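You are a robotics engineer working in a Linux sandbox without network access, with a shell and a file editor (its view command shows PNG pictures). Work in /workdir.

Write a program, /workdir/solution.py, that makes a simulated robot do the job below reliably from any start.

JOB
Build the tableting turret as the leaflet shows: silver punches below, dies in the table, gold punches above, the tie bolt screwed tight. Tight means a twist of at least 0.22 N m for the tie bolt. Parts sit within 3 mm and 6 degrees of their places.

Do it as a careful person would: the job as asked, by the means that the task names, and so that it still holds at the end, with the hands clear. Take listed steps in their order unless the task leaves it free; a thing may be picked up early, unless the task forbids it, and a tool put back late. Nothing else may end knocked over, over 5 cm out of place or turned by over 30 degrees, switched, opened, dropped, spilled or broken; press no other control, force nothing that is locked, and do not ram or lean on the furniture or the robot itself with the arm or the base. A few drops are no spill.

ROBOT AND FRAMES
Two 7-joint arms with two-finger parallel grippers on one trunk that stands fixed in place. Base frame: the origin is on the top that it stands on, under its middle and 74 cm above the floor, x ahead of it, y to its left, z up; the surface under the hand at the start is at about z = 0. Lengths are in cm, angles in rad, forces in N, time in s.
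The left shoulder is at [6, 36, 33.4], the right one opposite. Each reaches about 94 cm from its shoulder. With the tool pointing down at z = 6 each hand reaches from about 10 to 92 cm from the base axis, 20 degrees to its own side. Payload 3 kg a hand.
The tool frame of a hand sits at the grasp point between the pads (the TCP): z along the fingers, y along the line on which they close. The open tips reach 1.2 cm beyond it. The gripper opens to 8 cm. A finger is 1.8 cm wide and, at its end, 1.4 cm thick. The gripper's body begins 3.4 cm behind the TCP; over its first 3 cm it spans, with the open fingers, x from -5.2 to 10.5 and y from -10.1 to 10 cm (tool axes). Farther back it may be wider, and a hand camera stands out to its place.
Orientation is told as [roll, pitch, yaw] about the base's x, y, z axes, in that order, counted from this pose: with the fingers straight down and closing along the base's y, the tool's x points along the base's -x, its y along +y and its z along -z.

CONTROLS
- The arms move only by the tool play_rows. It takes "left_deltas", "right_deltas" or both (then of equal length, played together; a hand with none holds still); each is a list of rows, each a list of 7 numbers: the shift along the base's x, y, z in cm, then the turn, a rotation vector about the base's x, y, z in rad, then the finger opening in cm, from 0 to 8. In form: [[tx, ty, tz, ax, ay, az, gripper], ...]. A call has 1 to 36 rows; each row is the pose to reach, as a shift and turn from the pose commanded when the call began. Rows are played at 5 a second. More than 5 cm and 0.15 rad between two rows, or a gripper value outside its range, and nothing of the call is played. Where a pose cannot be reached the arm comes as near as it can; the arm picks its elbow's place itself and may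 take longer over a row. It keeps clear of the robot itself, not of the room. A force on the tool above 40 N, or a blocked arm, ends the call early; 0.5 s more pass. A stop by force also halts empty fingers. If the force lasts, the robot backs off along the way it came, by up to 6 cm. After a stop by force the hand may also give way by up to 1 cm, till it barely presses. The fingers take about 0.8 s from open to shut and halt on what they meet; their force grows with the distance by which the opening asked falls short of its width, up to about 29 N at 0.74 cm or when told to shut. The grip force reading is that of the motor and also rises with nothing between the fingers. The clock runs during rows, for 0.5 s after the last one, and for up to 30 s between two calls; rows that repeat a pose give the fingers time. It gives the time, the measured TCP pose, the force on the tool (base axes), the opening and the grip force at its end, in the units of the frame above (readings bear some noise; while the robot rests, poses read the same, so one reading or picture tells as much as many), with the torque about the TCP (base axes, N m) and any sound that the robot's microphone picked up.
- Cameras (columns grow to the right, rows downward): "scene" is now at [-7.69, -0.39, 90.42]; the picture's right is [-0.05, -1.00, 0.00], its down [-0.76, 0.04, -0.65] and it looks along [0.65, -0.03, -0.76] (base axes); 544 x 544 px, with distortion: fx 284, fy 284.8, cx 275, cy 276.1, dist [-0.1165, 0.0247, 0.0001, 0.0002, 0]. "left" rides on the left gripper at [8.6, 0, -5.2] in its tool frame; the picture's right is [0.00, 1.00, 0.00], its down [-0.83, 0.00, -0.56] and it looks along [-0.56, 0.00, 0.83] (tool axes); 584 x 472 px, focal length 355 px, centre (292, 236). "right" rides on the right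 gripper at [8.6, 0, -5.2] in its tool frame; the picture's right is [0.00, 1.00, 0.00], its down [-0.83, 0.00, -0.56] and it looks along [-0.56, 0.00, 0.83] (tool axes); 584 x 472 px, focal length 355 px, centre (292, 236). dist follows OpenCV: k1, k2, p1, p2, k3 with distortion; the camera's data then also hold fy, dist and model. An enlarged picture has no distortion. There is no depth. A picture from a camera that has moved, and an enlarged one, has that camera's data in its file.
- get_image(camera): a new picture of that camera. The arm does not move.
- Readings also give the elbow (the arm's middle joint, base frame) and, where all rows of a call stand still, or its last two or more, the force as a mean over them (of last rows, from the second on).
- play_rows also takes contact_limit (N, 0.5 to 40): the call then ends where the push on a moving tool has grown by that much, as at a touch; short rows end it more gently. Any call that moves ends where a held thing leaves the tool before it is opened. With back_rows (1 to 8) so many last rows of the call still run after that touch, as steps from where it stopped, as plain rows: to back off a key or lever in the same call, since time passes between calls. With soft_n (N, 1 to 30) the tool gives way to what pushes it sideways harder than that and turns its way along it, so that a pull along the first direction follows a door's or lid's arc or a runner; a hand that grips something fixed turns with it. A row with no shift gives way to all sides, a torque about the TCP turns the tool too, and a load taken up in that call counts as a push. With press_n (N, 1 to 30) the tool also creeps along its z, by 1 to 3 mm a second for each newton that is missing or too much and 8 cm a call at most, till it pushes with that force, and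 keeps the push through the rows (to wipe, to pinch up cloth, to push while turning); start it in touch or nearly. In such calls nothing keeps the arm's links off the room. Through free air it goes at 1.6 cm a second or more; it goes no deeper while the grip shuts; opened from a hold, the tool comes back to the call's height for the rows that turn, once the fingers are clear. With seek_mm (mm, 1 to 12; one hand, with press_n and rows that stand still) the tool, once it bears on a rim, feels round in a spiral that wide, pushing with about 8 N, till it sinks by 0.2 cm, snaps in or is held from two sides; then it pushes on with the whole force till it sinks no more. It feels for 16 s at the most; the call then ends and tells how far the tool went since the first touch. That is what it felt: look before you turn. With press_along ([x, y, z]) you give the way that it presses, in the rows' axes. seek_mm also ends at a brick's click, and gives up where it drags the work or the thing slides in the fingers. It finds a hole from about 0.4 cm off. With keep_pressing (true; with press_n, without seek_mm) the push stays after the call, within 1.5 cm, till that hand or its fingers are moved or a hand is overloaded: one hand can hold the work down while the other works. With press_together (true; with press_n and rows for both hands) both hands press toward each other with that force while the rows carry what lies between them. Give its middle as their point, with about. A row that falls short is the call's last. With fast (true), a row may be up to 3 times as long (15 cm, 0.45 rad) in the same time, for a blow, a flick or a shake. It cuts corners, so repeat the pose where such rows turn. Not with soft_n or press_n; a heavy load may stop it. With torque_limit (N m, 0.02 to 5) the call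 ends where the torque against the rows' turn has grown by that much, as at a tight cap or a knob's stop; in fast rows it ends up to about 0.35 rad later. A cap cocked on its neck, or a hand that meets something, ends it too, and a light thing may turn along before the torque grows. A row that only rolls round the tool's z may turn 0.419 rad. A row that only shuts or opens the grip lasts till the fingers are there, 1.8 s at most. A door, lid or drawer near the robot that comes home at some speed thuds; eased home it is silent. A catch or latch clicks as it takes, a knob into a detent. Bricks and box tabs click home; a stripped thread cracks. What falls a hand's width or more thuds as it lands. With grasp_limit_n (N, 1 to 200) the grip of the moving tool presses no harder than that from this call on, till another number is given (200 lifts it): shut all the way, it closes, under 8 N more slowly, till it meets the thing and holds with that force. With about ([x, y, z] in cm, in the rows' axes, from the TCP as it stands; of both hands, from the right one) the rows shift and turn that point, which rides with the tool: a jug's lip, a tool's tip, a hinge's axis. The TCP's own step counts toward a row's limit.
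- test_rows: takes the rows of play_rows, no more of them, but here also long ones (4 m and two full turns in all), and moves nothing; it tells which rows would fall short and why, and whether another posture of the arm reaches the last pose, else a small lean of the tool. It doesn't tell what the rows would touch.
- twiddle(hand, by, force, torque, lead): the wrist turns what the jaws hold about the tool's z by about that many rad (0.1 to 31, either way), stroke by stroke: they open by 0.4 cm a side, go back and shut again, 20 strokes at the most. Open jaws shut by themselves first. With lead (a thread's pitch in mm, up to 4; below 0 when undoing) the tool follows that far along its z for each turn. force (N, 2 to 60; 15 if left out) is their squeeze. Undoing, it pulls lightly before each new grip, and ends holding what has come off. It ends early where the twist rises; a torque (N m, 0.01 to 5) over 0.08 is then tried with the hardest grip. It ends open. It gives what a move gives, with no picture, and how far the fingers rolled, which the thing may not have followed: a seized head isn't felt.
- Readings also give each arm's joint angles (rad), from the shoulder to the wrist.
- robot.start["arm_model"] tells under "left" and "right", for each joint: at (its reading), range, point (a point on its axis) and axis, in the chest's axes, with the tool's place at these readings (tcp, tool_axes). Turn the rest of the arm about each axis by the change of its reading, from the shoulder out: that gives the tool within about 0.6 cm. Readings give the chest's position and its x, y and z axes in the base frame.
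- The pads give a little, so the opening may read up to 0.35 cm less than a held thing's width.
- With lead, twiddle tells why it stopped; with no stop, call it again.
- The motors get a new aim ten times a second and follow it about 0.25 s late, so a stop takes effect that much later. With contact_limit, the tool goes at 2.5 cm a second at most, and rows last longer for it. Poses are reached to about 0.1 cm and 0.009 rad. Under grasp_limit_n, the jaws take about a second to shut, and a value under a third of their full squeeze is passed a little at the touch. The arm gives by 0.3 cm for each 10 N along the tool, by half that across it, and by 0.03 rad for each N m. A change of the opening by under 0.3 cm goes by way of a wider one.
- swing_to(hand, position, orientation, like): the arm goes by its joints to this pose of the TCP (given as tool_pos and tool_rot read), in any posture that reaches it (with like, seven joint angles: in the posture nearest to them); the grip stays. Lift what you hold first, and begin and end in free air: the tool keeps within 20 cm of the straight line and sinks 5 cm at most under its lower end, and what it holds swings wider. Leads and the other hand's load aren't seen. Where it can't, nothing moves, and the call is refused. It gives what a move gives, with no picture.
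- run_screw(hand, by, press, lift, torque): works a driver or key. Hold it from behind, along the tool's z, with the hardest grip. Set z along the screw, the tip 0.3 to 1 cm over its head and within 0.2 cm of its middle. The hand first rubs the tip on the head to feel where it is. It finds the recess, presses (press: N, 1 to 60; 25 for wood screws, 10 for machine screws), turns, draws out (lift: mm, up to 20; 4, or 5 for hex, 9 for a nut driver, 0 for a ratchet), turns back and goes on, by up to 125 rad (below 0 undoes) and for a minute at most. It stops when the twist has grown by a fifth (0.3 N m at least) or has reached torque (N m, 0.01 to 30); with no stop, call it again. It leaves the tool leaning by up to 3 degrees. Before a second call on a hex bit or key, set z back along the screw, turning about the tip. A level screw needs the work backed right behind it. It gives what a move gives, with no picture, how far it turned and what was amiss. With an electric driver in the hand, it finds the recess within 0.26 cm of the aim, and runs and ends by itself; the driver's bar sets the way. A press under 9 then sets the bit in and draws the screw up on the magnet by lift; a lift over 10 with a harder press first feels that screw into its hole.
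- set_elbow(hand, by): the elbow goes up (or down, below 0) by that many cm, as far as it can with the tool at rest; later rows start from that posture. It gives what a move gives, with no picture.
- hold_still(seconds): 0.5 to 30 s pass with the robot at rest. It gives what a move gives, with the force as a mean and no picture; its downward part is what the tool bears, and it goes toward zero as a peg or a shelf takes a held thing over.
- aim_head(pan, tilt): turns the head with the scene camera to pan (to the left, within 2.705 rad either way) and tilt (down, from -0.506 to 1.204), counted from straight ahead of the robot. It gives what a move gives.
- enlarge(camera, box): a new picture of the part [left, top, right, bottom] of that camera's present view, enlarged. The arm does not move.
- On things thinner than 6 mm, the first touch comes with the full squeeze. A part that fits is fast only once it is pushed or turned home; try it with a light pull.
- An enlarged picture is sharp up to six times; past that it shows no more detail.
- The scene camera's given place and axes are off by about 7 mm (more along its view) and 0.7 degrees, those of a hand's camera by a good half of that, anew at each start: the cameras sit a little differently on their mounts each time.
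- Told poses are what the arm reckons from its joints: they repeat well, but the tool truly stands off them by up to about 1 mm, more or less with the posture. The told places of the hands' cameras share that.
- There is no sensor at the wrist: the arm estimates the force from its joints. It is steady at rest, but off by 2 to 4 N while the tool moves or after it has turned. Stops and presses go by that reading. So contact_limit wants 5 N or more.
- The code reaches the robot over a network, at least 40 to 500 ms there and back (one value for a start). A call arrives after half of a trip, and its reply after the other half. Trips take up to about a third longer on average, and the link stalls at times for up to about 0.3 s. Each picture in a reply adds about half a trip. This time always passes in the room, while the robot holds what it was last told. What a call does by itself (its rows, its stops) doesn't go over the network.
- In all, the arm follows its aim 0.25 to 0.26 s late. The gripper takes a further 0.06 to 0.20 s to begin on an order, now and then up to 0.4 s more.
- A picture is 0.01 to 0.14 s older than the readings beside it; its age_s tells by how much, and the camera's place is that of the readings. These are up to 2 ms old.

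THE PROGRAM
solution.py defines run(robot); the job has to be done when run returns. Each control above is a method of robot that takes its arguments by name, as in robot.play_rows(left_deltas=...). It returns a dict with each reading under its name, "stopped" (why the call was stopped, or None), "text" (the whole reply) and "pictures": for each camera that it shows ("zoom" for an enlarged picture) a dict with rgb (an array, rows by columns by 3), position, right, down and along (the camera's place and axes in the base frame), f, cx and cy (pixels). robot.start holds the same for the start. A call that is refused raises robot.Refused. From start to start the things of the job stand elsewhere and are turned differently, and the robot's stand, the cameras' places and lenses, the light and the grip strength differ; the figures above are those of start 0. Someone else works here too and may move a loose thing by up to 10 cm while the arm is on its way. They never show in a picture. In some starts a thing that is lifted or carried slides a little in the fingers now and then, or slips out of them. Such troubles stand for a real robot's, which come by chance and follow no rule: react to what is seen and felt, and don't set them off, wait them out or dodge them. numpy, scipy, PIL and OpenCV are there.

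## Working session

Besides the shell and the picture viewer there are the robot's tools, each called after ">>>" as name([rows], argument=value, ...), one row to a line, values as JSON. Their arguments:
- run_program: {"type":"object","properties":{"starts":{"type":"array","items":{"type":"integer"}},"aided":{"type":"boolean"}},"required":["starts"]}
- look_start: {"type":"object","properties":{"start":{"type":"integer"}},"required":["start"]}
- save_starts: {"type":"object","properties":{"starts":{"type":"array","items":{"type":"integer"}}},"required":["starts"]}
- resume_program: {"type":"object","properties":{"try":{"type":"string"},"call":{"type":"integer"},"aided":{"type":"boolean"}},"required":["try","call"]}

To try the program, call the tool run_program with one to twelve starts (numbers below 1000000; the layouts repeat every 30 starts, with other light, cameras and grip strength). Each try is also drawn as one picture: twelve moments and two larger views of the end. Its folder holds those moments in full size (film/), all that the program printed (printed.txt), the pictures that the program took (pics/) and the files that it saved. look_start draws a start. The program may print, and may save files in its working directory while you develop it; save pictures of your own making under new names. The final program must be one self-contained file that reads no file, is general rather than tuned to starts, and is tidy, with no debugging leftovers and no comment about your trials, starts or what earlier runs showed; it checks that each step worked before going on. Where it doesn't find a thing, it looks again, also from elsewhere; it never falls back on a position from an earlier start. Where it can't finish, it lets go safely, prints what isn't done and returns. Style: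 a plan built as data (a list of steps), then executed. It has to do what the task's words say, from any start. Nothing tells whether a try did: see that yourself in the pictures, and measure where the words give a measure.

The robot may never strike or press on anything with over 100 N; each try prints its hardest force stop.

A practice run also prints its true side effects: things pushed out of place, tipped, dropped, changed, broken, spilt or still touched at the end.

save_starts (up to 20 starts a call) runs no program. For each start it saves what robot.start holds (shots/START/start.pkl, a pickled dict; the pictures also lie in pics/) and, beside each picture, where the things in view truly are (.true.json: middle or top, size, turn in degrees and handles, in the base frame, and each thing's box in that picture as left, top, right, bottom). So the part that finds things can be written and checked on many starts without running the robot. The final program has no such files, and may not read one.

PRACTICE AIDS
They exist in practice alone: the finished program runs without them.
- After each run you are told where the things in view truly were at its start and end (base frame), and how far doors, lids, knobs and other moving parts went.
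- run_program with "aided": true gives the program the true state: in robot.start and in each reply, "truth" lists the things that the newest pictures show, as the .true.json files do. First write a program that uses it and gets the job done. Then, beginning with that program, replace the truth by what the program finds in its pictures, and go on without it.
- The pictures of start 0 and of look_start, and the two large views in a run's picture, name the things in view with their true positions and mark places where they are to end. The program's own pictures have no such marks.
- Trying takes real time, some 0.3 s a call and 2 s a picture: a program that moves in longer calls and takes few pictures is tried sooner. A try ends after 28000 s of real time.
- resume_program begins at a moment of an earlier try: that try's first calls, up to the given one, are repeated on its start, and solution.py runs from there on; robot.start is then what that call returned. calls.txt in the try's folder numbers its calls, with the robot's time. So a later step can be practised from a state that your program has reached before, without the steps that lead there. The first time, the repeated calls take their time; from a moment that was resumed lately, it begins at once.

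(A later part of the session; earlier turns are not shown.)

```bash
cd /workdir && wc -l src/*.py my/*.py && cat src/a_head.py src/b_things.py src/c_kin.py
```

```text
    92 src/a_head.py
   187 src/b_things.py
   107 src/c_kin.py
   295 src/d_vision.py
   235 src/e_motion.py
   130 src/f_grasp.py
   240 src/g_scene.py
   407 src/h_job.py
    14 my/dev.py
   104 my/e1.py
    21 my/e2.py
   104 my/e3.py
    78 my/e4.py
    14 my/e5.py
    29 my/e6.py
    17 my/e7.py
     5 my/ed.py
    65 my/geo.py
    10 my/held.py
    13 my/k.py
    37 my/load.py
     6 my/mkres.py
    26 my/mock.py
    14 my/mont.py
    48 my/rehearse.py
    15 my/replay.py
     1 my/res.py
     5 my/resume.py
    19 my/slides.py
    42 my/spy.py
    19 my/survey.py
    14 my/t1.py
    12 my/t10.py
    26 my/t11.py
    18 my/t12.py
     9 my/t13.py
    17 my/t14.py
    25 my/t15.py
    16 my/t16.py
    17 my/t17.py
    24 my/t2.py
    19 my/t3.py
    32 my/t4.py
    12 my/t5.py
    21 my/t6.py
    14 my/t7.py
    15 my/t8.py
     5 my/t9.py
    12 my/top.py
    45 my/xlib.py
  2752 total
"""Builds the tableting turret: lower punches, die table, dies, guide, tie bolt, upper punches.

Lengths are in cm and angles in rad. A pose is a 4 x 4 matrix in the base frame. A part's own
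frame stands at the middle of its underside, with z up as it sits in the finished turret.
"""
from contextlib import suppress
from dataclasses import dataclass, replace

import cv2
import numpy as np
from scipy import fft, ndimage
from scipy.sparse import csgraph
from scipy.spatial.transform import Rotation

X, Y, Z = np.eye(3)
QUARTER = np.pi / 2
BENCH = np.array([[-5.0, -56.0], [104.0, 56.0]])        # the part of the bench that the hands can reach


class Trouble(Exception):
    """A step did not work out and may be tried again."""


# ---------------------------------------------------------------- poses

def unit(v):
    return v / np.maximum(np.linalg.norm(v, axis=-1, keepdims=True), 1e-12)


def pose(position=(0, 0, 0), axes=np.eye(3)):
    T = np.eye(4)
    T[:3, :3], T[:3, 3] = axes, position
    return T


def turn(rotvec):
    return pose(axes=Rotation.from_rotvec(rotvec).as_matrix())


def shifts(way, first, last, step):
    return np.array([pose(length * way) for length in np.arange(first, last + 1e-6, step)])


def rotvec(T):
    return Rotation.from_matrix(T[:3, :3]).as_rotvec()


def apply(T, points):
    """Points (n x 3) carried by one pose or by a stack of poses."""
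    return np.asarray(points, float) @ np.swapaxes(T[..., :3, :3], -1, -2) + T[..., None, :3, 3]


def heading(T):
    return np.arctan2(T[1, 0], T[0, 0])


def roll_pitch_yaw(T):
    level = turn(-heading(T) * Z) @ T
    return [float(a) for a in (np.arctan2(-level[1, 2], level[1, 1]), np.arctan2(-level[2, 0], level[0, 0]), heading(T))]


def lean(T):
    return np.arccos(np.clip(T[2, 2], -1, 1))


def wrap(angle, period=2 * np.pi):
    return (angle + period / 2) % period - period / 2


def around(count):
    return np.arange(count) * 2 * np.pi / count


def cheapest(spots, costs, spacing, count):
    """The indices of the cheapest spots that lie at least so far apart."""
    chosen, costs = [], costs.copy()
    while len(chosen) < count and np.isfinite(costs.min()):
        chosen.append(costs.argmin())
        costs[norm(spots - spots[chosen[-1]], axis=1) < spacing] = np.inf
    return chosen


def spots_in(area, step):
    xs, ys = (np.arange(low, high + 1e-6, step) for low, high in np.transpose(area))
    return np.array([(x, y, 0) for x in xs for y in ys])


inv = np.linalg.inv
norm = np.linalg.norm
DOWN = pose(axes=np.diag([-1.0, 1.0, -1.0]))


# ---------------------------------------------------------------- the things of the job

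PITCH_RADIUS = 3.8          # the four stations stand on this circle
RACK_PITCH = 5.5
PUNCH_LENGTH = 13.34
SLOT_FLOOR, TRAY_FLOOR = 0.8, 0.4
STATIONS = [PITCH_RADIUS * np.array([np.cos(a), np.sin(a), 0]) for a in around(4)]


@dataclass(eq=False)
class Kind:
    """The shape of a thing, and the edges by which it is found."""
    name: str
    face: float                 # height of the face that shows best from above
    period: float = 0.0         # turn about z after which it looks the same; 0 if it is round
    stack: tuple = ()           # round sections: radius, bottom, top
    boxes: tuple = ()           # square sections: pose, half sizes
    rings: tuple = ()           # round edges: x, y, z, radius
    corners: tuple = ()         # a closed run of straight edges
    sides: tuple = ()           # round sections whose outline shows
    hue: str = "grey"
    grid: float = 0.14          # cell size for searching

    def __post_init__(self):
        points, ways = [np.empty((0, 3))], [np.empty((0, 3))]
        for x, y, z, radius in self.rings:
            a = around(int(20 + 10 * radius))
            points.append(np.c_[x + radius * np.cos(a), y + radius * np.sin(a), z + 0 * a])
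            ways.append(np.c_[-np.sin(a), np.cos(a), 0 * a])
        for a, b in zip(self.corners, np.roll(self.corners, -1, axis=0)):
            points.append(np.linspace(a, b, int(norm(b - a) * 2.5))[1:-1])
            ways.append(unit(b - a) + 0 * points[-1])
        self.points, self.ways = np.vstack(points), np.vstack(ways)
        self.height = self.stack[-1][2] if self.stack else self.face
        self.radius = max([r for r, _, _ in self.stack] + [norm(T[:3, 3]) + norm(half) for T, half in self.boxes])
        self.size = np.hypot(self.radius, self.height / 2)
        self.balls = np.array([ball for section in self.stack for ball in fill(*section)]).reshape(-1, 4)


def fill(radius, bottom, top):
    """Balls (x, y, z, radius) that stand for a round section."""
    r = min(radius, (top - bottom) / 2)
    return [((radius - r) * np.cos(a), (radius - r) * np.sin(a), z, r)
            for z in np.linspace(bottom + r, top - r, int(np.ceil((top - bottom - 2 * r) / 1.3 + 0.99)))
            for a in around(1 if r == radius else int(4 + 2 * radius))]


def stations(z, radius):
    return tuple((x, y, z, radius) for x, y, _ in STATIONS)


def block(name, length, width, height, floor=None, **more):
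    """A square block; given the height of a floor, a tray with a rim."""
    half = np.array([length, width, height]) / 2
    corners = [(x * half[0], y * half[1], height) for x, y in ((1, 1), (-1, 1), (-1, -1), (1, -1))]
    boxes = [(pose(), np.r_[half[:2], floor or height])]
    for way in (X, -X, Y, -Y) if floor else ():
        boxes.append((pose((half - 0.2) * way + half * Z), np.where(way, 0.2, half)))
    return Kind(name, height, boxes=tuple(boxes), corners=corners, grid=0.3, **more)


BASE = Kind("turret base", 3.6, QUARTER, grid=0.2,
            stack=((7.5, 0, 1.2), (5.8, 1.2, 3.6), (1.5, 3.6, 12.44), (1.2, 12.44, 13.14)),
            rings=((0, 0, 1.2, 7.37), (0, 0, 3.6, 5.75), (0, 0, 12.44, 1.5), (0, 0, 13.14, 0.54))
            + stations(3.6, 1.42))
TABLE = Kind("die table", 3.0, QUARTER, grid=0.2,
             stack=((5.8, 0, 3.0), (1.5, 3.0, 7.0), (1.2, 7.0, 7.7)),
             rings=((0, 0, 3.0, 5.75), (0, 0, 7.0, 1.46), (0, 0, 7.65, 0.49)) + stations(3.0, 1.6))
GUIDE = Kind("punch guide", 2.2, QUARTER, hue="blue", grid=0.2,
             stack=((5.4, 0, 2.2), (1.5, 2.2, 4.4)),
             rings=((0, 0, 2.2, 5.36), (0, 0, 4.4, 1.46), (0, 0, 4.35, 0.48)) + stations(2.15, 1.05))
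LOWER = Kind("lower punch", PUNCH_LENGTH,
             stack=((1.25, 0, 0.7), (0.95, 0.7, 10.4), (0.55, 10.4, PUNCH_LENGTH)),
             rings=((0, 0, PUNCH_LENGTH - 0.05, 0.5),),
             sides=((0.96, 1.2, 9.8), (0.55, 11.0, 13.2)))
UPPER = Kind("upper punch", PUNCH_LENGTH, hue="gold",
             stack=((0.55, 0, 2.6), (0.95, 2.6, 12.6), (1.25, 12.6, PUNCH_LENGTH)),
             rings=((0, 0, PUNCH_LENGTH - 0.08, 1.2),),
             sides=((0.96, 3.4, 12.1), (0.55, 0.2, 2.0)))
DIE = Kind("ring die", 2.22, grid=0.12,
           stack=((1.51, 0, 2.22),), rings=((0, 0, 2.22, 1.46), (0, 0, 2.22, 0.57)), sides=((1.51, 0.2, 2.0),))
BOLT = Kind("tie bolt", 13.7, grid=0.18,
            stack=((0.4, 0, 11.25), (1.08, 11.25, 11.9), (1.8, 11.9, 13.7)),
            rings=((0, 0, 13.65, 1.72), (0, 0, 11.95, 1.72), (0, 0, 11.25, 1.05), (0, 0, 11.2, 0.4), (0, 0, 0, 0.3)),
            sides=((0.37, 0.2, 11.2), (1.75, 12.0, 13.6)))
PLATES, RODS = (BASE, TABLE, GUIDE), (LOWER, UPPER, BOLT)
LOWER_SLOTS = (np.arange(4) - 1.5) * RACK_PITCH
UPPER_SLOTS = (np.arange(4) - 2) * RACK_PITCH
LOWER_RACK = block("lower punch block", 22.4, 6.5, 3.0, period=np.pi,
                   rings=tuple((x, 0, 3.0, 1.42) for x in LOWER_SLOTS))
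UPPER_RACK = block("upper punch block", 27.8, 6.5, 5.35, period=2 * np.pi, hue="grey or gold",
                   rings=tuple((x, 0, 5.35, 1.08) for x in UPPER_SLOTS) + ((2 * RACK_PITCH, 0, 5.35, 0.52),))
TRAY = block("tray", 14.0, 13.0, 1.0, TRAY_FLOOR, period=np.pi, hue="blue")
LEAFLET = Kind("leaflet", 0.0, 2 * np.pi, grid=0.5,
               corners=((-21, 0, 0), (21, 0, 0), (21, 15, 26.4), (-21, 15, 26.4)),
               boxes=((pose((0, 9.24, 12.21)) @ turn(1.054 * X), np.array([21, 15.2, 2])),))
BEHIND_LEAFLET = Kind("what the leaflet hides", 0.0, boxes=((pose((0, 20, 12)), np.array([17, 5, 12])),
                                                            (pose((0, 32, 13)), np.array([27, 8, 13]))))
UNSEEN = Kind("what has not been seen yet", 0.0, boxes=((pose((62, 0, -20)), np.array([46, 56, 20])),))
POLE = Kind("head pole", 0.0, stack=((5.2, 0, 5),),
            boxes=((pose((-4, 0, 7)), np.array([9.5, 3.8, 3])),
                   (pose((-5, 0, 50)) @ turn(-0.056 * Y), np.array([3.4, 3.4, 48]))))
PEDESTAL = Kind("arm pedestal", 0.0, stack=((10.2, 0, 14), (9, 14, 39)),
                boxes=((pose((-5, 0, 0)), np.array([9, 11, 3])), (pose((-6, 0, 5)), np.array([8, 10, 5]))))


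@dataclass(eq=False)
class Place:
    """Where a part may rest: in a hole of a host, or on the bench."""
    offset: np.ndarray
    host: object = None         # the turret base or a rack
    depth: float = 0.0          # how far the part goes in

    @property
    def pose(self):
        return self.host.pose @ self.offset if self.host else self.offset


@dataclass(eq=False)
class Thing:
    kind: Kind
    pose: np.ndarray
    place: Place = None         # the hole that it sits in
    support: float = 0.0        # how well the last pictures bore it out, up to 1

    @property
    def host(self):
        return self.place and self.place.host

    @property
    def middle(self):
        return apply(self.pose, [self.kind.height / 2 * Z])[0]

    @property
    def upright(self):
        return lean(self.pose) < 0.25

    def edges(self, eye):
        """Points on the edges and outline that may show from the eye, and the edges' directions."""
        points, ways = [self.kind.points], [self.kind.ways]
        to_eye = apply(inv(self.pose), [eye])[0] * [1, 1, 0]
        for radius, bottom, top in self.kind.sides:
            share = radius / max(norm(to_eye), 1e-6)
            if share < 0.5:
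                heights = np.linspace(bottom, top, int(4 + 4 * (top - bottom)))[:, None] * Z
                for side in np.array([-1, 1]) * np.sqrt(1 - share ** 2):
                    points.append(heights + radius * (share * unit(to_eye) + side * np.cross(Z, unit(to_eye))))
                    ways.append(Z + 0 * heights)
        return apply(self.pose, np.vstack(points)), np.vstack(ways) @ self.pose[:3, :3].T

    def hides(self, points, eye, grow):
        """Which points lie behind this thing, grown by so much, as seen from the eye."""
        back = inv(self.pose)
        hidden = np.zeros(len(points), bool)
        start = apply(back, points)
        way = apply(back, [eye]) - start + 1e-9
        a, b = (way[:, :2] ** 2).sum(1), (start[:, :2] * way[:, :2]).sum(1)
        for radius, bottom, top in self.kind.stack:
            root = np.sqrt(np.maximum(0, b * b - a * ((start[:, :2] ** 2).sum(1) - (radius + grow) ** 2)))
            ends = (np.array([[bottom - grow], [top + grow]]) - start[:, 2]) / way[:, 2]
            leaves = np.minimum((-b + root) / a, ends.max(0)).clip(None, 1)
            hidden |= np.maximum((-b - root) / a, ends.min(0)).clip(0) < leaves
        for place, half in self.kind.boxes:
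            start = apply(inv(place) @ back, points)
            way = apply(inv(place) @ back, [eye]) - start + 1e-9
            ends = (np.array([-half - grow, half + grow])[:, None] - start) / way
            hidden |= ends.min(0).max(1).clip(0) < ends.max(0).min(1).clip(None, 1)
        return hidden

    def distance(self, points):
        """Signed distance of points from the thing's surface."""
        local = apply(inv(self.pose), points)
        away = np.hypot(local[..., 0], local[..., 1])
        outs = [np.stack([away - r, np.abs(local[..., 2] - (a + b) / 2) - (b - a) / 2], -1)
                for r, a, b in self.kind.stack]
        outs += [np.abs(apply(inv(place), local)) - half for place, half in self.kind.boxes]
        return np.min([norm(out.clip(0), axis=-1) + out.max(-1).clip(None, 0) for out in outs], axis=0)


def lying(kind):
    """The pose in which a rod or a die rests on its side, its middle over the origin."""
    rims = np.array([(radius, z) for radius, bottom, top in kind.stack for z in (bottom, top)])
    slopes = np.linspace(-0.2, 0.2, 401)[:, None]
    heights = (rims[:, 0] * np.cos(slopes) - (rims[:, 1] - kind.height / 2) * np.sin(slopes)).max(1)
    return pose(heights.min() * Z) @ turn((QUARTER - slopes[heights.argmin(), 0]) * Y) @ pose(-kind.height / 2 * Z)


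# ---------------------------------------------------------------- the arm's geometry

# Balls (link, x, y, z, radius) that fill the right arm at zero joint angles, from its shoulder.
ARM_BALLS = np.array([
    (0, 0, -7, 0, 6), (0, 0, -3, -7, 6), (0, 0, 0, -14, 5.7),
    (1, 0, 7, 0, 6), (1, 0, 3, 7, 6), (1, 0, 0, 13, 5.8), (1, 0, 0, 17.5, 5.7),
    (2, 0, 0, 22, 5.7), (2, 3.5, 2.5, 27, 6.2), (2, 8.25, 6, 31.6, 5.5), (2, 8.25, 2, 31.6, 5.7),
    (3, 8.25, -6, 31.6, 5.5), (3, 8.25, -2, 31.6, 5.7), (3, 3.5, -2.5, 36.5, 6.2), (3, 0, 0, 42, 5.7),
    (4, 0, 0, 46.5, 5.7), (4, 0, 2.5, 51, 5.2), (4, 0, 6.5, 56, 4), (4, 0, 8, 61, 4),
    (4, 0, 8.5, 66, 4.4), (4, 0, 8, 70, 5), (4, 0, 4, 70, 5),
    (5, 0, 0, 70, 5), (5, -4.5, 0, 69, 5.5), (5, -8.8, 0, 66.2, 4.8), (5, -8.8, 0, 71, 4.8)])
OUTER = 8                   # the balls from this one on stand clear of the arm's own pedestal

# Balls (x, y, z, radius) in the tool frame: the gripper's body, the box on its back, its camera, the flange.
HAND_BALLS = np.array(
    [(x, y, -4.4, 1.0) for x in (-1.0, 1.0) for y in np.linspace(-9.2, 9.2, 15)]
    + [(0, y, z, 2.25) for z in (-6.7, -9.4) for y in np.linspace(-8.1, 8.1, 9)] + [(0, 0, -8.2, 3.0)]
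    + [(-4.3, y, z, 1.15) for y in (-0.8, 0.8) for z in (-5.8, -7.9)]
    + [(4.3, 0, -8.8, 1.0), (6.3, 0, -7.9, 1.0), (9.05, 0, -6.6, 2.0)]
    + [(0, 0, -13, 4.7), (0, 0, -17, 4.7), (0, -6.4, -13, 2.4), (0, 6.4, -13, 2.4)])


def finger_balls(opening):
    """Balls that fill both fingers at this opening."""
    one = ([(x, y, z, 0.35) for x in (-0.55, 0.55) for y in (0.35, 1.05) for z in (0.85, 0.1, -0.65)]
           + [(x, y, z, 0.6) for x in (-0.45, 0.45) for y, z in ((1.4, -1.6), (2.0, -2.7))])
    return np.array([(x, side * (y + opening / 2), z, r) for x, y, z, r in one for side in (-1, 1)])


class Kinematics:
    """Forward and inverse kinematics of one arm, for many postures at once."""

    def __init__(self, model, chest):
        self.at = np.array(model["at"])
        self.low, self.high = np.array(model["range"]).T + [[0.05], [-0.05]]
        self.low[3], self.high[3] = 0.56, 2.94  # the elbow neither flips nor folds shut
        self.axis = unit(np.array(model["axis"]))
        self.point = np.array(model["point"]) + chest
        self.shoulder = self.point[0]
        self.side = np.sign(self.shoulder[1])
        axes = Rotation.from_matrix(np.array(model["tool_axes"]).T).as_matrix()
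        self.tcp = pose(np.array(model["tcp"]) + chest, axes)
        self.skew = np.cross(np.eye(3), self.axis[:, None])
        self.link = ARM_BALLS[:, 0].astype(int)
        upright = ARM_BALLS[:, 1:4] * [1, -self.side, 1] + self.shoulder
        self.centres = apply(inv(self.chain(np.zeros((1, 7)))[0, self.link]), upright[:, None])

    def chain(self, q):
        """How each link has moved since the model's readings: postures x 7 x 4 x 4."""
        angle = (q - self.at)[..., None, None]
        R = np.eye(3) + np.sin(angle) * self.skew + (1 - np.cos(angle)) * (self.skew @ self.skew)
        T = np.zeros(R.shape[:2] + (4, 4))
        T[..., :3, :3], T[..., 3, 3] = R, 1
        T[..., :3, 3] = self.point - (R @ self.point[..., None])[..., 0]
        for i in range(1, 7):
            T[:, i] = T[:, i - 1] @ T[:, i]
        return T

    def tool(self, q):
        return self.chain(q)[:, 6] @ self.tcp

    def balls(self, q):
        return apply(self.chain(q)[:, self.link], self.centres)[:, :, 0]

    def swivel(self, q):
        return np.arcsin(np.clip(-self.side * self.chain(q[None])[0, 3, 2, :3] @ self.axis[3], -1, 1))

    def strain(self, q):
        """A cost for postures near the ends of the joints' ranges."""
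        return (np.exp((self.low - q) / 0.15) + np.exp((q - self.high) / 0.15)).sum(-1) + 0.1 * np.abs(q[..., 4])

    def solve(self, goals, swivel=0.0, like=None):
        """Postures for these tool poses with the elbow swung outward by swivel, and which of them hold."""
        goals = np.asarray(goals).reshape(-1, 4, 4)
        swivel = np.broadcast_to(swivel, len(goals))
        if like is None:
            q = np.tile([0, 0.2, 0, 1.9, 0, 1.0, 0], (len(goals), 1))
            way = goals[:, :3, 3] - 20 * goals[:, :3, 2] - self.shoulder
            q[:, 0] = np.arctan2(way[:, 1], way[:, 0]) * self.axis[0, 2]
        else:
            q = np.array(np.broadcast_to(like, (len(goals), 7)))
        busy = np.arange(len(goals))
        for _ in range(30):
            T = self.chain(q[busy])
            tool = T[:, 6] @ self.tcp
            axes = (T[:, :6, :3, :3] @ self.axis[:6, :, None])[..., 0]
            arms = tool[:, None, :3, 3] - apply(T[:, :6], self.point[:6, None])[:, :, 0]
            miss = np.hstack([(goals[busy, :3, 3] - tool[:, :3, 3]) / 30, goals[busy, :3, 2] - tool[:, :3, 2],
                              (-self.side * np.sin(swivel[busy]) - axes[:, 3, 2])[:, None]])
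            tip = np.cross(axes, axes[:, 3:4])[..., 2:] * (np.arange(6) < 3)[:, None]
            J = np.concatenate([np.cross(axes, arms) / 30, np.cross(axes, tool[:, None, :3, 2]), tip], axis=2)
            step = np.linalg.solve(J @ J.transpose(0, 2, 1) + 3e-4 * np.eye(6), J @ miss[..., None])[..., 0]
            step /= np.maximum(1, np.abs(step).max(axis=1, keepdims=True) / 0.4)
            q[busy, :6] = np.clip(q[busy, :6] + step, self.low[:6], self.high[:6])
            busy = busy[norm(miss, axis=1) > 5e-4]
            if not len(busy):
                break
        T = self.chain(q)
        have, want = (T[:, 6] @ self.tcp)[:, :3, 0], goals[:, :3, 0]
        roll = np.arctan2((np.cross(have, want) * (T[:, 6, :3, :3] @ self.axis[6])).sum(1), (have * want).sum(1))
        middle = (self.low[6] + self.high[6]) / 2
        q[:, 6] = middle + wrap(q[:, 6] + roll - middle)
        ok = (q[:, 6] > self.low[6]) & (q[:, 6] < self.high[6])
        ok[busy] = False
        return q, ok
```

```bash
cd /workdir && cat src/d_vision.py src/e_motion.py
```

```text
# ---------------------------------------------------------------- seeing

# How far a fit may move a thing: x, y, z and the turns about them.
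ON_TABLE = np.array([3, 3, 1e-4, 1e-5, 1e-5, 0.3])
IN_HOLE = np.array([0.02, 0.02, 1, 1e-5, 1e-5, 0.02])
FREE = np.array([1, 1, 1, 0.15, 0.15, 0.15])
MOUNT_ERROR = np.array([0.4, 0.4, 0.4, 0.007, 0.007, 0.007, 0.005])     # shift, turn, focal length
EDGE_STRENGTH = 5.0         # grey levels a pixel, summed over the colours, from which an edge counts


class Lens:
    """A hand camera: its place on the tool as told, and how it truly differs from that."""

    def __init__(self, told, tool):
        self.told_mount = inv(tool) @ camera_pose(told)
        self.f, self.centre = told["f"], np.array([told["cx"], told["cy"]])
        self.size = np.array(told["rgb"].shape[1::-1])
        self.error = np.zeros(7)

    @property
    def offset(self):
        return pose(self.error[:3]) @ turn(self.error[3:6])

    @property
    def mount(self):
        return self.told_mount @ self.offset


def camera_pose(told):
    axes = np.array([told["right"], told["down"], told["along"]]).T
    return pose(told["position"], Rotation.from_matrix(axes).as_matrix())


class Picture:
    """A hand camera's picture, with its gradients and the part of it that the fingers leave free."""

    def __init__(self, told, lens, opening):
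        self.lens, self.told_pose = lens, camera_pose(told)
        self.told_f, self.centre = told["f"], np.array([told["cx"], told["cy"]]) - 0.5
        self.rgb = cv2.GaussianBlur(np.asarray(told["rgb"], np.float32), (0, 0), 0.7)
        self.gx, self.gy = gradients(self.rgb)
        self.free = np.zeros(self.rgb.shape[:2], np.uint8)
        self.free[3:-3, 3:-3] = 1
        tool = self.told_pose @ inv(lens.told_mount)
        pad = [(x, y, z) for x in (-1.05, 1.05) for y in (-0.12, 1.55) for z in (-1.15, 1.35)]
        shank = [(x, y + out, z) for x in (-1.25, 1.25) for y in (0.7, 1.7) for out, z in ((0, -1), (1.3, -3.4))]
        for side in (-1, 1):
            for piece in (pad, shank):
                corners = self.project(apply(tool, (np.array(piece) + opening / 2 * Y) * [1, side, 1]))
                cv2.fillConvexPoly(self.free, cv2.convexHull(corners.astype(np.int32)), 0)

    @property
    def pose(self):
        return self.told_pose @ self.lens.offset

    @property
    def eye(self):
        return self.pose[:3, 3]

    @property
    def f(self):
        return self.told_f * (1 + self.lens.error[6])

    @property
    def matrix(self):
        return np.array([[self.f, 0, self.centre[0]], [0, self.f, self.centre[1]], [0, 0, 1]]) @ inv(self.pose)[:3]

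    def rays(self, pixels):
        return np.c_[(pixels - self.centre) / self.f, np.ones(len(pixels))]

    def project(self, points):
        matrix = self.matrix
        image = points @ matrix[:, :3].T + matrix[:, 3]
        return np.where(image[..., 2:] > 0.5, image[..., :2] / np.maximum(image[..., 2:], 0.5), -1e4)

    def sample(self, image, points):
        pixels = self.project(points).astype(np.float32)
        values = cv2.remap(image, pixels.reshape(len(points), -1, 2), None, cv2.INTER_LINEAR)
        return values.reshape(points.shape[:-1] + image.shape[2:])

    def edge_strength(self, points, ways):
        """How strongly the picture shows edges that run these ways at these points."""
        along = unit(self.project(points + 0.01 * ways) - self.project(points))
        gx, gy = self.sample(self.gx, points), self.sample(self.gy, points)
        across = gx * along[..., 1:] - gy * along[..., :1]
        return np.sqrt((3 * across ** 2 - 2 * (gx ** 2 + gy ** 2)).sum(-1).clip(0))

    def hue(self, points):
        """The colour that most of these points show."""
        red, green, blue = self.sample(self.rgb, points).T + 8
        if np.mean(blue > 1.55 * red) > 0.55:
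            return "blue"
        return "gold" if np.mean((red > 1.45 * blue) & (green > 1.25 * blue)) > 0.3 else "grey"

    def from_above(self, z, corner, cells, grid):
        """Edge directions, as doubled angles, on a grid that lies level at height z."""
        to_world = np.array([[grid, 0, corner[0]], [0, grid, corner[1]], [0, 0, z], [0, 0, 1]])
        warp = self.matrix @ to_world
        flags = cv2.INTER_LINEAR | cv2.WARP_INVERSE_MAP
        blur = 0.45 * grid * self.told_f / max(self.eye[2] - z, 5)
        flat = cv2.warpPerspective(cv2.GaussianBlur(self.rgb, (0, 0), blur), warp, cells, flags=flags)
        seen = cv2.erode(cv2.warpPerspective(self.free, warp, cells, flags=flags), np.ones((3, 3), np.uint8))
        seen &= warp[2, 0] * np.arange(cells[0]) + warp[2, 1] * np.arange(cells[1])[:, None] + warp[2, 2] > 0
        gx, gy = gradients(flat)
        doubled = ((gx + 1j * gy) ** 2).sum(-1)
        return seen * doubled / ((gx ** 2 + gy ** 2).sum(-1) + (2 * EDGE_STRENGTH) ** 2)


def gradients(rgb):
    return cv2.Scharr(rgb, -1, 1, 0) / 32, cv2.Scharr(rgb, -1, 0, 1) / 32


def visible_edges(picture, thing, others):
    """The thing's edge points that the picture should show, their directions, and their share of all."""
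    eye = picture.eye
    points, ways = thing.edges(eye)
    facing = ~thing.hides(points, eye, -0.15)
    keep = facing & (picture.sample(picture.free, points) > 0)
    for other in others:
        if other is not thing and keep.any():
            keep &= ~other.hides(points + 0.4 * unit(eye - points), eye, 0.05)
    return points[keep], ways[keep], keep.sum() / max(facing.sum(), 1)


def agreement(strength):
    return strength ** 3 / (strength ** 3 + EDGE_STRENGTH ** 3)


def support(picture, thing, others=()):
    """How well the picture bears out the thing's edges, and what share of them it can show."""
    points, ways, share = visible_edges(picture, thing, others)
    if len(points) < 8:
        return 0.0, 0.0
    across = unit(np.cross(points - picture.eye, ways))
    near = points[:, None] + np.linspace(-0.06, 0.06, 5)[:, None] * across[:, None]
    return float(agreement(picture.edge_strength(near, ways[:, None]).max(1)).mean()), share


def scan(thing, poses, pictures, others=()):
    """Moves the thing to that one of these poses which the pictures bear out best."""
    moves, scores = poses @ inv(thing.pose), np.zeros(len(poses))
    for picture in pictures:
        points, ways, share = visible_edges(picture, thing, others)
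        if share:
            turned = ways @ moves[:, :3, :3].transpose(0, 2, 1)
            scores += agreement(picture.edge_strength(apply(moves, points), turned)).sum(1)
    if scores.any():
        thing.pose = poses[scores.argmax()]


@dataclass
class Sighting:
    """Edge points of a thing, in its own frame, with the pixels at which a picture shows them."""
    picture: Picture
    thing: Thing
    points: np.ndarray
    ways: np.ndarray
    pixels: np.ndarray
    weights: np.ndarray


def sight(picture, thing, others, reach):
    """Looks across each visible edge of the thing for the edge in the picture. A list of one sighting, or none."""
    points, ways, _ = visible_edges(picture, thing, others)
    if len(points) < 8:
        return []
    pixel = norm(points - picture.eye, axis=1).mean() / picture.told_f
    reach = max(reach, 1.5 * pixel)
    steps = np.linspace(-reach, reach, int(np.clip(4 * reach / pixel, 9, 80)))
    across = unit(np.cross(points - picture.eye, ways))
    strength = picture.edge_strength(points[:, None] + steps[:, None] * across[:, None], ways[:, None])
    strength = ndimage.gaussian_filter1d(strength, 0.8, axis=1)
    before, here, after = strength[:, :-2], strength[:, 1:-1], strength[:, 2:]
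    merit = np.sqrt(here) * (here > before) * (here >= after) * np.exp(-(steps[1:-1] / reach) ** 2)
    best = np.arange(len(points)), merit.argmax(1)
    between = (after[best] - before[best]) / (4 * here[best] - 2 * before[best] - 2 * after[best] + 1e-6)
    offsets = steps[1:-1][best[1]] + between.clip(-1, 1) * (steps[1] - steps[0])
    weights = (merit[best] > 0) * here[best] ** 2 / (here[best] ** 2 + 2 * EDGE_STRENGTH ** 2)
    return [Sighting(picture, thing, apply(inv(thing.pose), points), ways @ thing.pose[:3, :3],
                     picture.project(points + offsets[:, None] * across), weights)]


def adjust(sightings, width, freedom, lenses=()):
    """Moves the sighted things, and corrects the given lenses, so that the edges meet their pixels."""
    things = list(dict.fromkeys(s.thing for s in sightings))
    first = 6 * len(things)
    spread = np.concatenate([freedom] * len(things) + [MOUNT_ERROR] * len(lenses))
    gone = np.concatenate([np.zeros(first)] + [lens.error for lens in lenses])
    rows, offsets = [], []
    for s in sightings:
        points, camera = apply(s.thing.pose, s.points), s.picture.pose
        across = unit(np.cross(points - s.picture.eye, s.ways @ s.thing.pose[:3, :3].T))
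        seen, way = apply(inv(camera), points), across @ camera[:3, :3]
        offsets.append((way * s.picture.rays(s.pixels)).sum(1) * seen[:, 2])
        row, k = np.zeros((len(points), len(gone))), 6 * things.index(s.thing)
        row[:, k:k + 6] = np.c_[across, np.cross(points - s.thing.middle, across)]
        if s.picture.lens in lenses:
            k = first + 7 * lenses.index(s.picture.lens)
            row[:, k:k + 7] = np.c_[-way, np.cross(way, seen), (way * seen)[:, :2].sum(1)]
        rows.append(row)
    rows, offsets, weights = np.vstack(rows), np.concatenate(offsets), np.concatenate([s.weights for s in sightings])
    step = np.zeros(len(gone))
    for scale in (1.0, 0.6, 0.4, 0.4):
        trust = weights / (1 + ((offsets - rows @ step) / (scale * width)) ** 2) / 0.15 ** 2
        step = np.linalg.solve((rows.T * trust) @ rows + np.diag(spread ** -2),
                               rows.T @ (trust * offsets) - gone / spread ** 2)
    for thing, move in zip(things, step[:first].reshape(-1, 6)):
        thing.pose = pose(thing.middle + move[:3]) @ turn(move[3:]) @ pose(-thing.middle) @ thing.pose
    for lens, change in zip(lenses, step[first:].reshape(-1, 7)):
        lens.error = lens.error + change


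def fit(thing, pictures, others=(), reach=0.5, freedom=ON_TABLE):
    """Moves the thing onto its edges in the pictures, and notes and returns how well they bear it out."""
    for width in np.geomspace(reach, 0.1, 5):
        sightings = [s for picture in pictures for s in sight(picture, thing, others, width)]
        if sightings:
            adjust(sightings, width, freedom)
    scores, shares = np.array([support(picture, thing, others) for picture in pictures]).T
    thing.support = scores @ shares / max(shares.sum(), 1e-6) * min(1, 2 * shares.max())
    return thing.support


def fit_nearby(thing, pictures, others, reach):
    """A twin of the thing, fitted to the pictures within this reach of it."""
    twin, others = replace(thing), [other for other in others if other is not thing]
    step = reach / np.ceil(reach / 0.15)
    moves = shifts(X, -reach, reach, step)[:, None] @ shifts(Y, -reach, reach, step)
    scan(twin, moves.reshape(-1, 4, 4) @ twin.pose, pictures, others)
    fit(twin, pictures, others, 0.25)
    return twin


def fit_lengthwise(rod, pictures, others, freedom=ON_TABLE):
    """Settles what the sides of a rod leave open: where along them it lies, and which way round."""
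    side = unit(np.cross(rod.pose[:3, 2], Z + 1e-3 * X))
    half_turns = [Z, side] if freedom[3] > 0.01 else [Z]
    twins = [replace(rod, pose=pose(rod.middle) @ turn(np.pi * axis) @ pose(-rod.middle) @ rod.pose)
             for axis in [0 * Z] + half_turns]
    for twin in twins:
        scan(twin, twin.pose @ shifts(Z, -4, 4, 0.1), pictures, others)
        fit(twin, pictures, others, 0.25, freedom)
    best = max(twins, key=lambda twin: twin.support)
    rod.pose, rod.support = best.pose, best.support


def candidates(kind, rest, picture, area, count):
    """Poses at which the main edges of a thing that rests so match the picture best."""
    model = Thing(kind, rest)
    points, ways = model.edges(1e3 * Z + 1e-3 * X)
    keep = ~model.hides(points, 1e3 * Z, -0.15) & (np.abs(ways[:, 2]) < 0.8)
    if model.upright:
        keep &= np.abs(points[:, 2] - rest[2, 3] - kind.face) < 0.1
    z, period = points[keep, 2].mean(), kind.period if model.upright else 2 * np.pi
    spots, marks = points[keep] @ [1, 1j, 0], -(unit(ways[keep, :2]) @ [1, 1j]) ** 2
    if kind is LEAFLET:         # its foot is a line that ends, unlike a seam in the bench
        spots, marks = np.r_[spots, spots / 3 + 22 * np.sign(spots.real)], np.r_[marks, -marks / 2]
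    corner, cells = area[0], tuple(cv2.getOptimalDFTSize(int(n)) for n in (area[1] - area[0]) / kind.grid)
    spectrum = fft.fft2(picture.from_above(z, corner, cells, kind.grid).astype(np.complex64))
    best, angles = np.zeros(spectrum.shape, np.float32), np.zeros(spectrum.shape, np.float32)
    for angle in np.arange(0, period + 1e-3, 2.2 * kind.grid / np.abs(spots).max()):
        cell = np.round(spots * np.exp(1j * angle) / kind.grid)
        kernel = np.zeros_like(spectrum)
        np.add.at(kernel, (cell.imag.astype(int), cell.real.astype(int)), marks * np.exp(2j * angle) / keep.sum())
        score = fft.ifft2(spectrum * fft.fft2(kernel).conj()).real
        angles[score > best] = angle
        best = np.maximum(best, score)
    peaks = np.argwhere((best == ndimage.maximum_filter(best, 11)) & (best > 0.12))
    peaks = sorted(peaks, key=lambda peak: -best[tuple(peak)])[:count]
    return [pose((*(corner + peak[::-1] * kind.grid), 0)) @ turn(angles[tuple(peak)] * Z) @ rest for peak in peaks]


def skin(picture, thing, others):
    """Points on the thing that tell its colour."""
    points = visible_edges(picture, thing, others)[0]
    local = apply(inv(thing.pose), points)
    return apply(thing.pose, np.r_[local * [0.85, 0.85, 1], local * [0.45, 0.45, 1]])


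def search(kind, rest, picture, area, others=(), count=8):
    """Things of this kind that the picture may show within the area."""
    found = []
    poses = candidates(kind, rest, picture, area, count)
    if kind in (LEAFLET, UPPER_RACK):
        poses += [T @ turn(np.pi * Z) for T in poses]
    for T in poses:
        thing = Thing(kind, T)
        if fit(thing, [picture], others, 3 * kind.grid * (2 if kind is LEAFLET else 1)) > 0.3:
            if kind in RODS and not thing.upright:
                fit_lengthwise(thing, [picture], others)
            if thing.support > 0.3 and picture.hue(skin(picture, thing, others)) in kind.hue:
                found.append(thing)
    return found


# ---------------------------------------------------------------- moving

HAND_MARGIN, ARM_MARGIN, SWING_MARGIN, OTHER_ARM_MARGIN = 0.3, 0.6, 3.0, 4.5
SWIVELS = (0.0, 0.3, -0.35, 0.6, -0.7, 0.85, 1.1)
JOINT_WEIGHTS = np.array([3, 3, 2, 2, 1, 1, 0.5])


def gaps(centres, radii, things):
    """The room round each ball, to the bench and to these things, as far as it matters."""
    radii = np.broadcast_to(radii, centres.shape[:-1])
    room = np.minimum(centres[..., 2] - radii, SWING_MARGIN)
    for thing in things:
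        near = norm(centres - thing.middle, axis=-1) - radii < thing.kind.size + SWING_MARGIN
        if near.any():
            room[near] = np.minimum(room[near], thing.distance(centres[near]) - radii[near])
    return room


def hand_balls(opening, load=None, hold=None):
    """Balls in the tool frame for the hand, and for a thing of the kind load that it holds so."""
    balls = [finger_balls(opening), HAND_BALLS + [0, 0, 0, HAND_MARGIN]]
    if load:
        balls.append(np.c_[apply(inv(hold.tool), load.balls[:, :3]), load.balls[:, 3]])
    return np.vstack(balls)


def hand_room(tools, balls, things):
    return gaps(apply(tools, balls[:, :3]), balls[:, 3], things).min(-1)


class Arm:
    """One arm with its hand and camera."""

    def __init__(self, name, robot, things):
        self.name, self.robot, self.things = name, robot, things
        self.kinematics = Kinematics(robot.start["arm_model"][name], robot.start["chest position"])
        self.side = self.kinematics.side
        self.other = None
        self.held, self.hold = None, None       # the thing in the hand, and how it is held
        self.read(robot.start)
        self.aim, self.opening = self.tool, 8.0
        self.lens = Lens(robot.start["pictures"][name], self.tool)
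        self.parking = self.kinematics.solve([pose((40, 52 * self.side, 45)) @ DOWN])[0][0]

    def read(self, reply):
        position, angles, self.q, self.force, self.width = (
            np.array(reply[f"{self.name}_{key}"], float)
            for key in ("tool_pos", "tool_rot", "joint angles", "contact_force", "width"))
        self.tool = pose(position, Rotation.from_euler("xyz", angles).as_matrix()) @ DOWN
        if self.held:
            self.held.pose = self.tool @ inv(self.hold.tool)

    def call(self, control, **arguments):
        try:
            reply = getattr(self.robot, control)(**arguments)
        except self.robot.Refused as refusal:
            raise Trouble(f"the {self.name} arm refused: {refusal}") from None
        self.read(reply)
        self.other.read(reply)
        if self.held and not self.gripping:
            raise Trouble(f"the {self.held.kind.name} slipped out of the {self.name} hand")
        return reply

    @property
    def gripping(self):
        return self.width > min(self.hold.width - 0.5, 0.7 * self.hold.width)

    @property
    def parked(self):
        return norm((self.tool - self.kinematics.tool(self.parking[None])[0])[:3, 3]) < 1

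    # -- where there is room

    def obstacles(self, *but):
        return [thing for thing in self.things if thing is not self.held and thing not in but]

    def balls(self):
        return hand_balls(max(self.opening, self.width), self.held and self.held.kind, self.hold)

    def arm_room(self, q, things, other_q):
        """The room round the links in these postures: to the things, the other arm and the arm itself."""
        hand = apply(self.kinematics.tool(q), [(0, 0, 0), (0, 7, -7), (0, -7, -7), (7, 0, -7), (-3, 0, -13)])
        centres = np.concatenate([self.kinematics.balls(q), hand], axis=1)
        radii = np.r_[ARM_BALLS[:, 4], np.full(hand.shape[1], 5.0)]
        room = gaps(centres[:, OUTER:len(ARM_BALLS)], ARM_BALLS[OUTER:, 4] + ARM_MARGIN, things).min(1)
        other = np.r_[self.other.kinematics.balls(other_q[None])[0, 1::2],
                      apply(self.other.kinematics.tool(other_q[None])[0], [(0, 6, -5), (0, -6, -5)])]
        apart = norm(centres[:, OUTER:, None] - other, axis=-1).min(2) - radii[OUTER:] - 6 - OTHER_ARM_MARGIN
        folded = norm(hand[:, :, None] - centres[:, None, :OUTER + 1], axis=-1).min(2) - 13.5
        return np.minimum(room, np.minimum(apart.min(1), folded.min(1)))

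    def rate(self, paths, things):
        """For runs of tool poses (runs x poses x 4 x 4): what each costs the arm, and its postures."""
        count, length = paths.shape[:2]
        costs, postures = np.full(count, np.inf), np.zeros((count, length, 7))
        wrists = paths[..., :3, 3] - 21 * paths[..., :3, 2] - self.kinematics.shoulder
        for swivel in SWIVELS:
            runs = np.flatnonzero((costs > abs(swivel)) & (norm(wrists, axis=-1).max(1) < 81))
            if not len(runs):
                break
            q = np.zeros((len(runs), 0, 7))
            for k in range(length):
                step, ok = self.kinematics.solve(paths[runs, k], swivel, q[:, -1] if k else None)
                if k:
                    ok &= np.abs(step - q[:, -1]).max(1, initial=0) < 0.9
                runs, q = runs[ok], np.concatenate([q, step[:, None]], axis=1)[ok]
            room = self.arm_room(q.reshape(-1, 7), things, self.other.parking).reshape(-1, length).min(1)
            cost = np.where(room > 0, abs(swivel) + self.kinematics.strain(q).max(1) + tightness(room, 3), np.inf)
            better = cost < costs[runs]
            costs[runs[better]], postures[runs[better]] = cost[better], q[better]
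        return costs, postures

    def rate_poses(self, tools):
        """What it costs to bring the empty hand to each of these poses, and the postures."""
        free = hand_room(tools, hand_balls(8), self.things) > 1.5
        costs, postures = np.full(len(tools), np.inf), np.zeros((len(tools), 1, 7))
        costs[free], postures[free] = self.rate(tools[free, None], self.things)
        return costs + self.effort(postures[:, 0]), postures[:, 0]

    def effort(self, postures):
        return 0.08 * norm((postures - self.q) * JOINT_WEIGHTS, axis=-1) + (0 if self.other.parked else 0.3)

    # -- going places

    def room(self, q):
        things = self.obstacles()
        return np.minimum(hand_room(self.kinematics.tool(q), self.balls(), things),
                          self.arm_room(q, things, self.other.q))

    def swing_is_free(self, start, end, slope):
        """Whether the way between two postures is free, with a margin that grows from both its ends."""
        q = np.linspace(start, end, int(6 + 25 * np.abs(end - start).max()))
        tools = self.kinematics.tool(q)
        ups = tools[:, 2, :3]
        if self.held and norm(ups - unit(np.linspace(ups[0], ups[-1], len(q))), axis=1).max() > 0.4:
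            return False
        room = self.room(q)
        gone = np.r_[0, np.cumsum(norm(np.diff(tools[:, :3, 3], axis=0), axis=1))]
        needed = np.minimum(min(room[0], 0) + slope * gone, min(room[-1], 0) + slope * (gone[-1] - gone))
        inside = np.abs(tools[:, 1, 3]).max() < BENCH[1, 1] + (0 if self.held else 12)
        return inside and bool((room >= np.minimum(needed, 8 * slope) - 1e-6).all())

    def vias(self, goal):
        """Free postures above and beside the direct way to the goal posture."""
        shares = np.array([0, 0.25, 0.5, 0.75, 1])[:, None]
        postures = self.q + shares * (goal - self.q)
        tools, found = self.kinematics.tool(postures), []
        for q, tool, up in zip(postures, tools, unit((1 - shares) * tools[0, 2, :3] + shares * tools[-1, 2, :3])):
            level = pose(tool[:3, 3], (turn(np.cross(tool[:3, :3] @ up, Z)) @ tool)[:3, :3])
            outward = unit((tool[:3, 3] - self.kinematics.shoulder) * [1, 1, 0])
            vias = [pose(rise * Z + out * (0.4 * rise + 3) * outward) @ level
                    for rise in (3, 8, 14, 23, 35) for out in (-1, 0, 1)]
            found.append(self.kinematics.solve(vias, self.kinematics.swivel(q), q))
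        found.append(self.kinematics.solve([pose((x, y * self.side, 48)) @ DOWN for x in (35, 58) for y in (5, 36)]))
        vias = np.vstack([q[ok] for q, ok in found])
        return vias[self.room(vias) > 1]

    def route(self, goal):
        """Postures that lead to the goal posture through free air, or None."""
        nodes = np.vstack([self.q, goal, self.vias(goal)])
        for slope in (0.3, 0.12, 0.02):
            lengths = norm((nodes[:, None] - nodes) * JOINT_WEIGHTS, axis=-1) + 0.5
            free = set()
            while True:
                before = csgraph.dijkstra(lengths, indices=0, return_predecessors=True)[1]
                if before[1] < 0:
                    break
                way = [1]
                while way[0]:
                    way.insert(0, before[way[0]])
                for a, b in set(zip(way, way[1:])) - free:
                    if not self.swing_is_free(nodes[a], nodes[b], slope):
                        lengths[a, b] = lengths[b, a] = np.inf
                        break
                    free.add((a, b))
                else:
                    return nodes[way[1:]]
        return None

    def swing(self, goal):
        """Goes by the joints to a posture, in as many pieces as keep the tool near its straight way."""
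        way = self.kinematics.tool(np.linspace(self.q, goal, 9))
        bow = way[:, :3, 3] - np.linspace(way[0, :3, 3], way[-1, :3, 3], 9)
        if norm(bow, axis=1).max() > 14 or bow[:, 2].min() < -3 or np.abs(goal - self.q).max() > 2.6:
            self.swing((self.q + goal) / 2)
            return self.swing(goal)
        reply = self.call("swing_to", hand=self.name, position=way[-1, :3, 3].tolist(),
                          orientation=roll_pitch_yaw(way[-1] @ DOWN), like=goal.tolist())
        self.arrive(way[-1], reply)
        if reply["stopped"]:
            raise Trouble(f"the {self.name} arm was stopped on its way: {reply['stopped']}")

    def travel(self, goal):
        if np.abs(goal - self.q).max() < 0.005:
            return
        if goal is not self.parking:
            self.other.park()
        way = self.route(goal)
        if way is None:
            raise Trouble(f"there is no free way for the {self.name} arm")
        for posture in way:
            self.swing(posture)

    def park(self):
        if not self.parked:
            self.travel(self.parking)

    def arrive(self, goal, reply):
        """Notes the pose from which the next rows count, and tells whether the goal was reached."""
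        reached = not reply["stopped"] and norm((goal - self.tool)[:3, 3]) < 0.4
        self.aim = goal if reached else self.tool
        return reached

    def line(self, goal, speed=10.0, **options):
        """Moves the tool straight to a pose at so many cm a second, and tells whether it got there."""
        move = np.r_[(goal - self.aim)[:3, 3], rotvec(goal @ inv(self.aim))]
        count = int(np.clip(np.ceil(max(5 * norm(move[:3]) / speed, 10 * norm(move[3:]))), 1, 36))
        rows = [[*(move * k / count).tolist(), self.opening] for k in range(1, count + 1)]
        return self.arrive(goal, self.call("play_rows", **{f"{self.name}_deltas": rows}, **options))

    def stay(self, count, **options):
        return self.call("play_rows", **{f"{self.name}_deltas": [[0.0] * 6 + [self.opening]] * count}, **options)

    def fingers(self, opening):
        self.opening = float(np.clip(opening, 0, 8))
        self.stay(2)

    def picture(self):
        return Picture(self.robot.get_image(camera=self.name)["pictures"][self.name], self.lens, self.width)


def tightness(room, weight):
    return weight * np.exp(-1.5 * np.maximum(room, 0))
```

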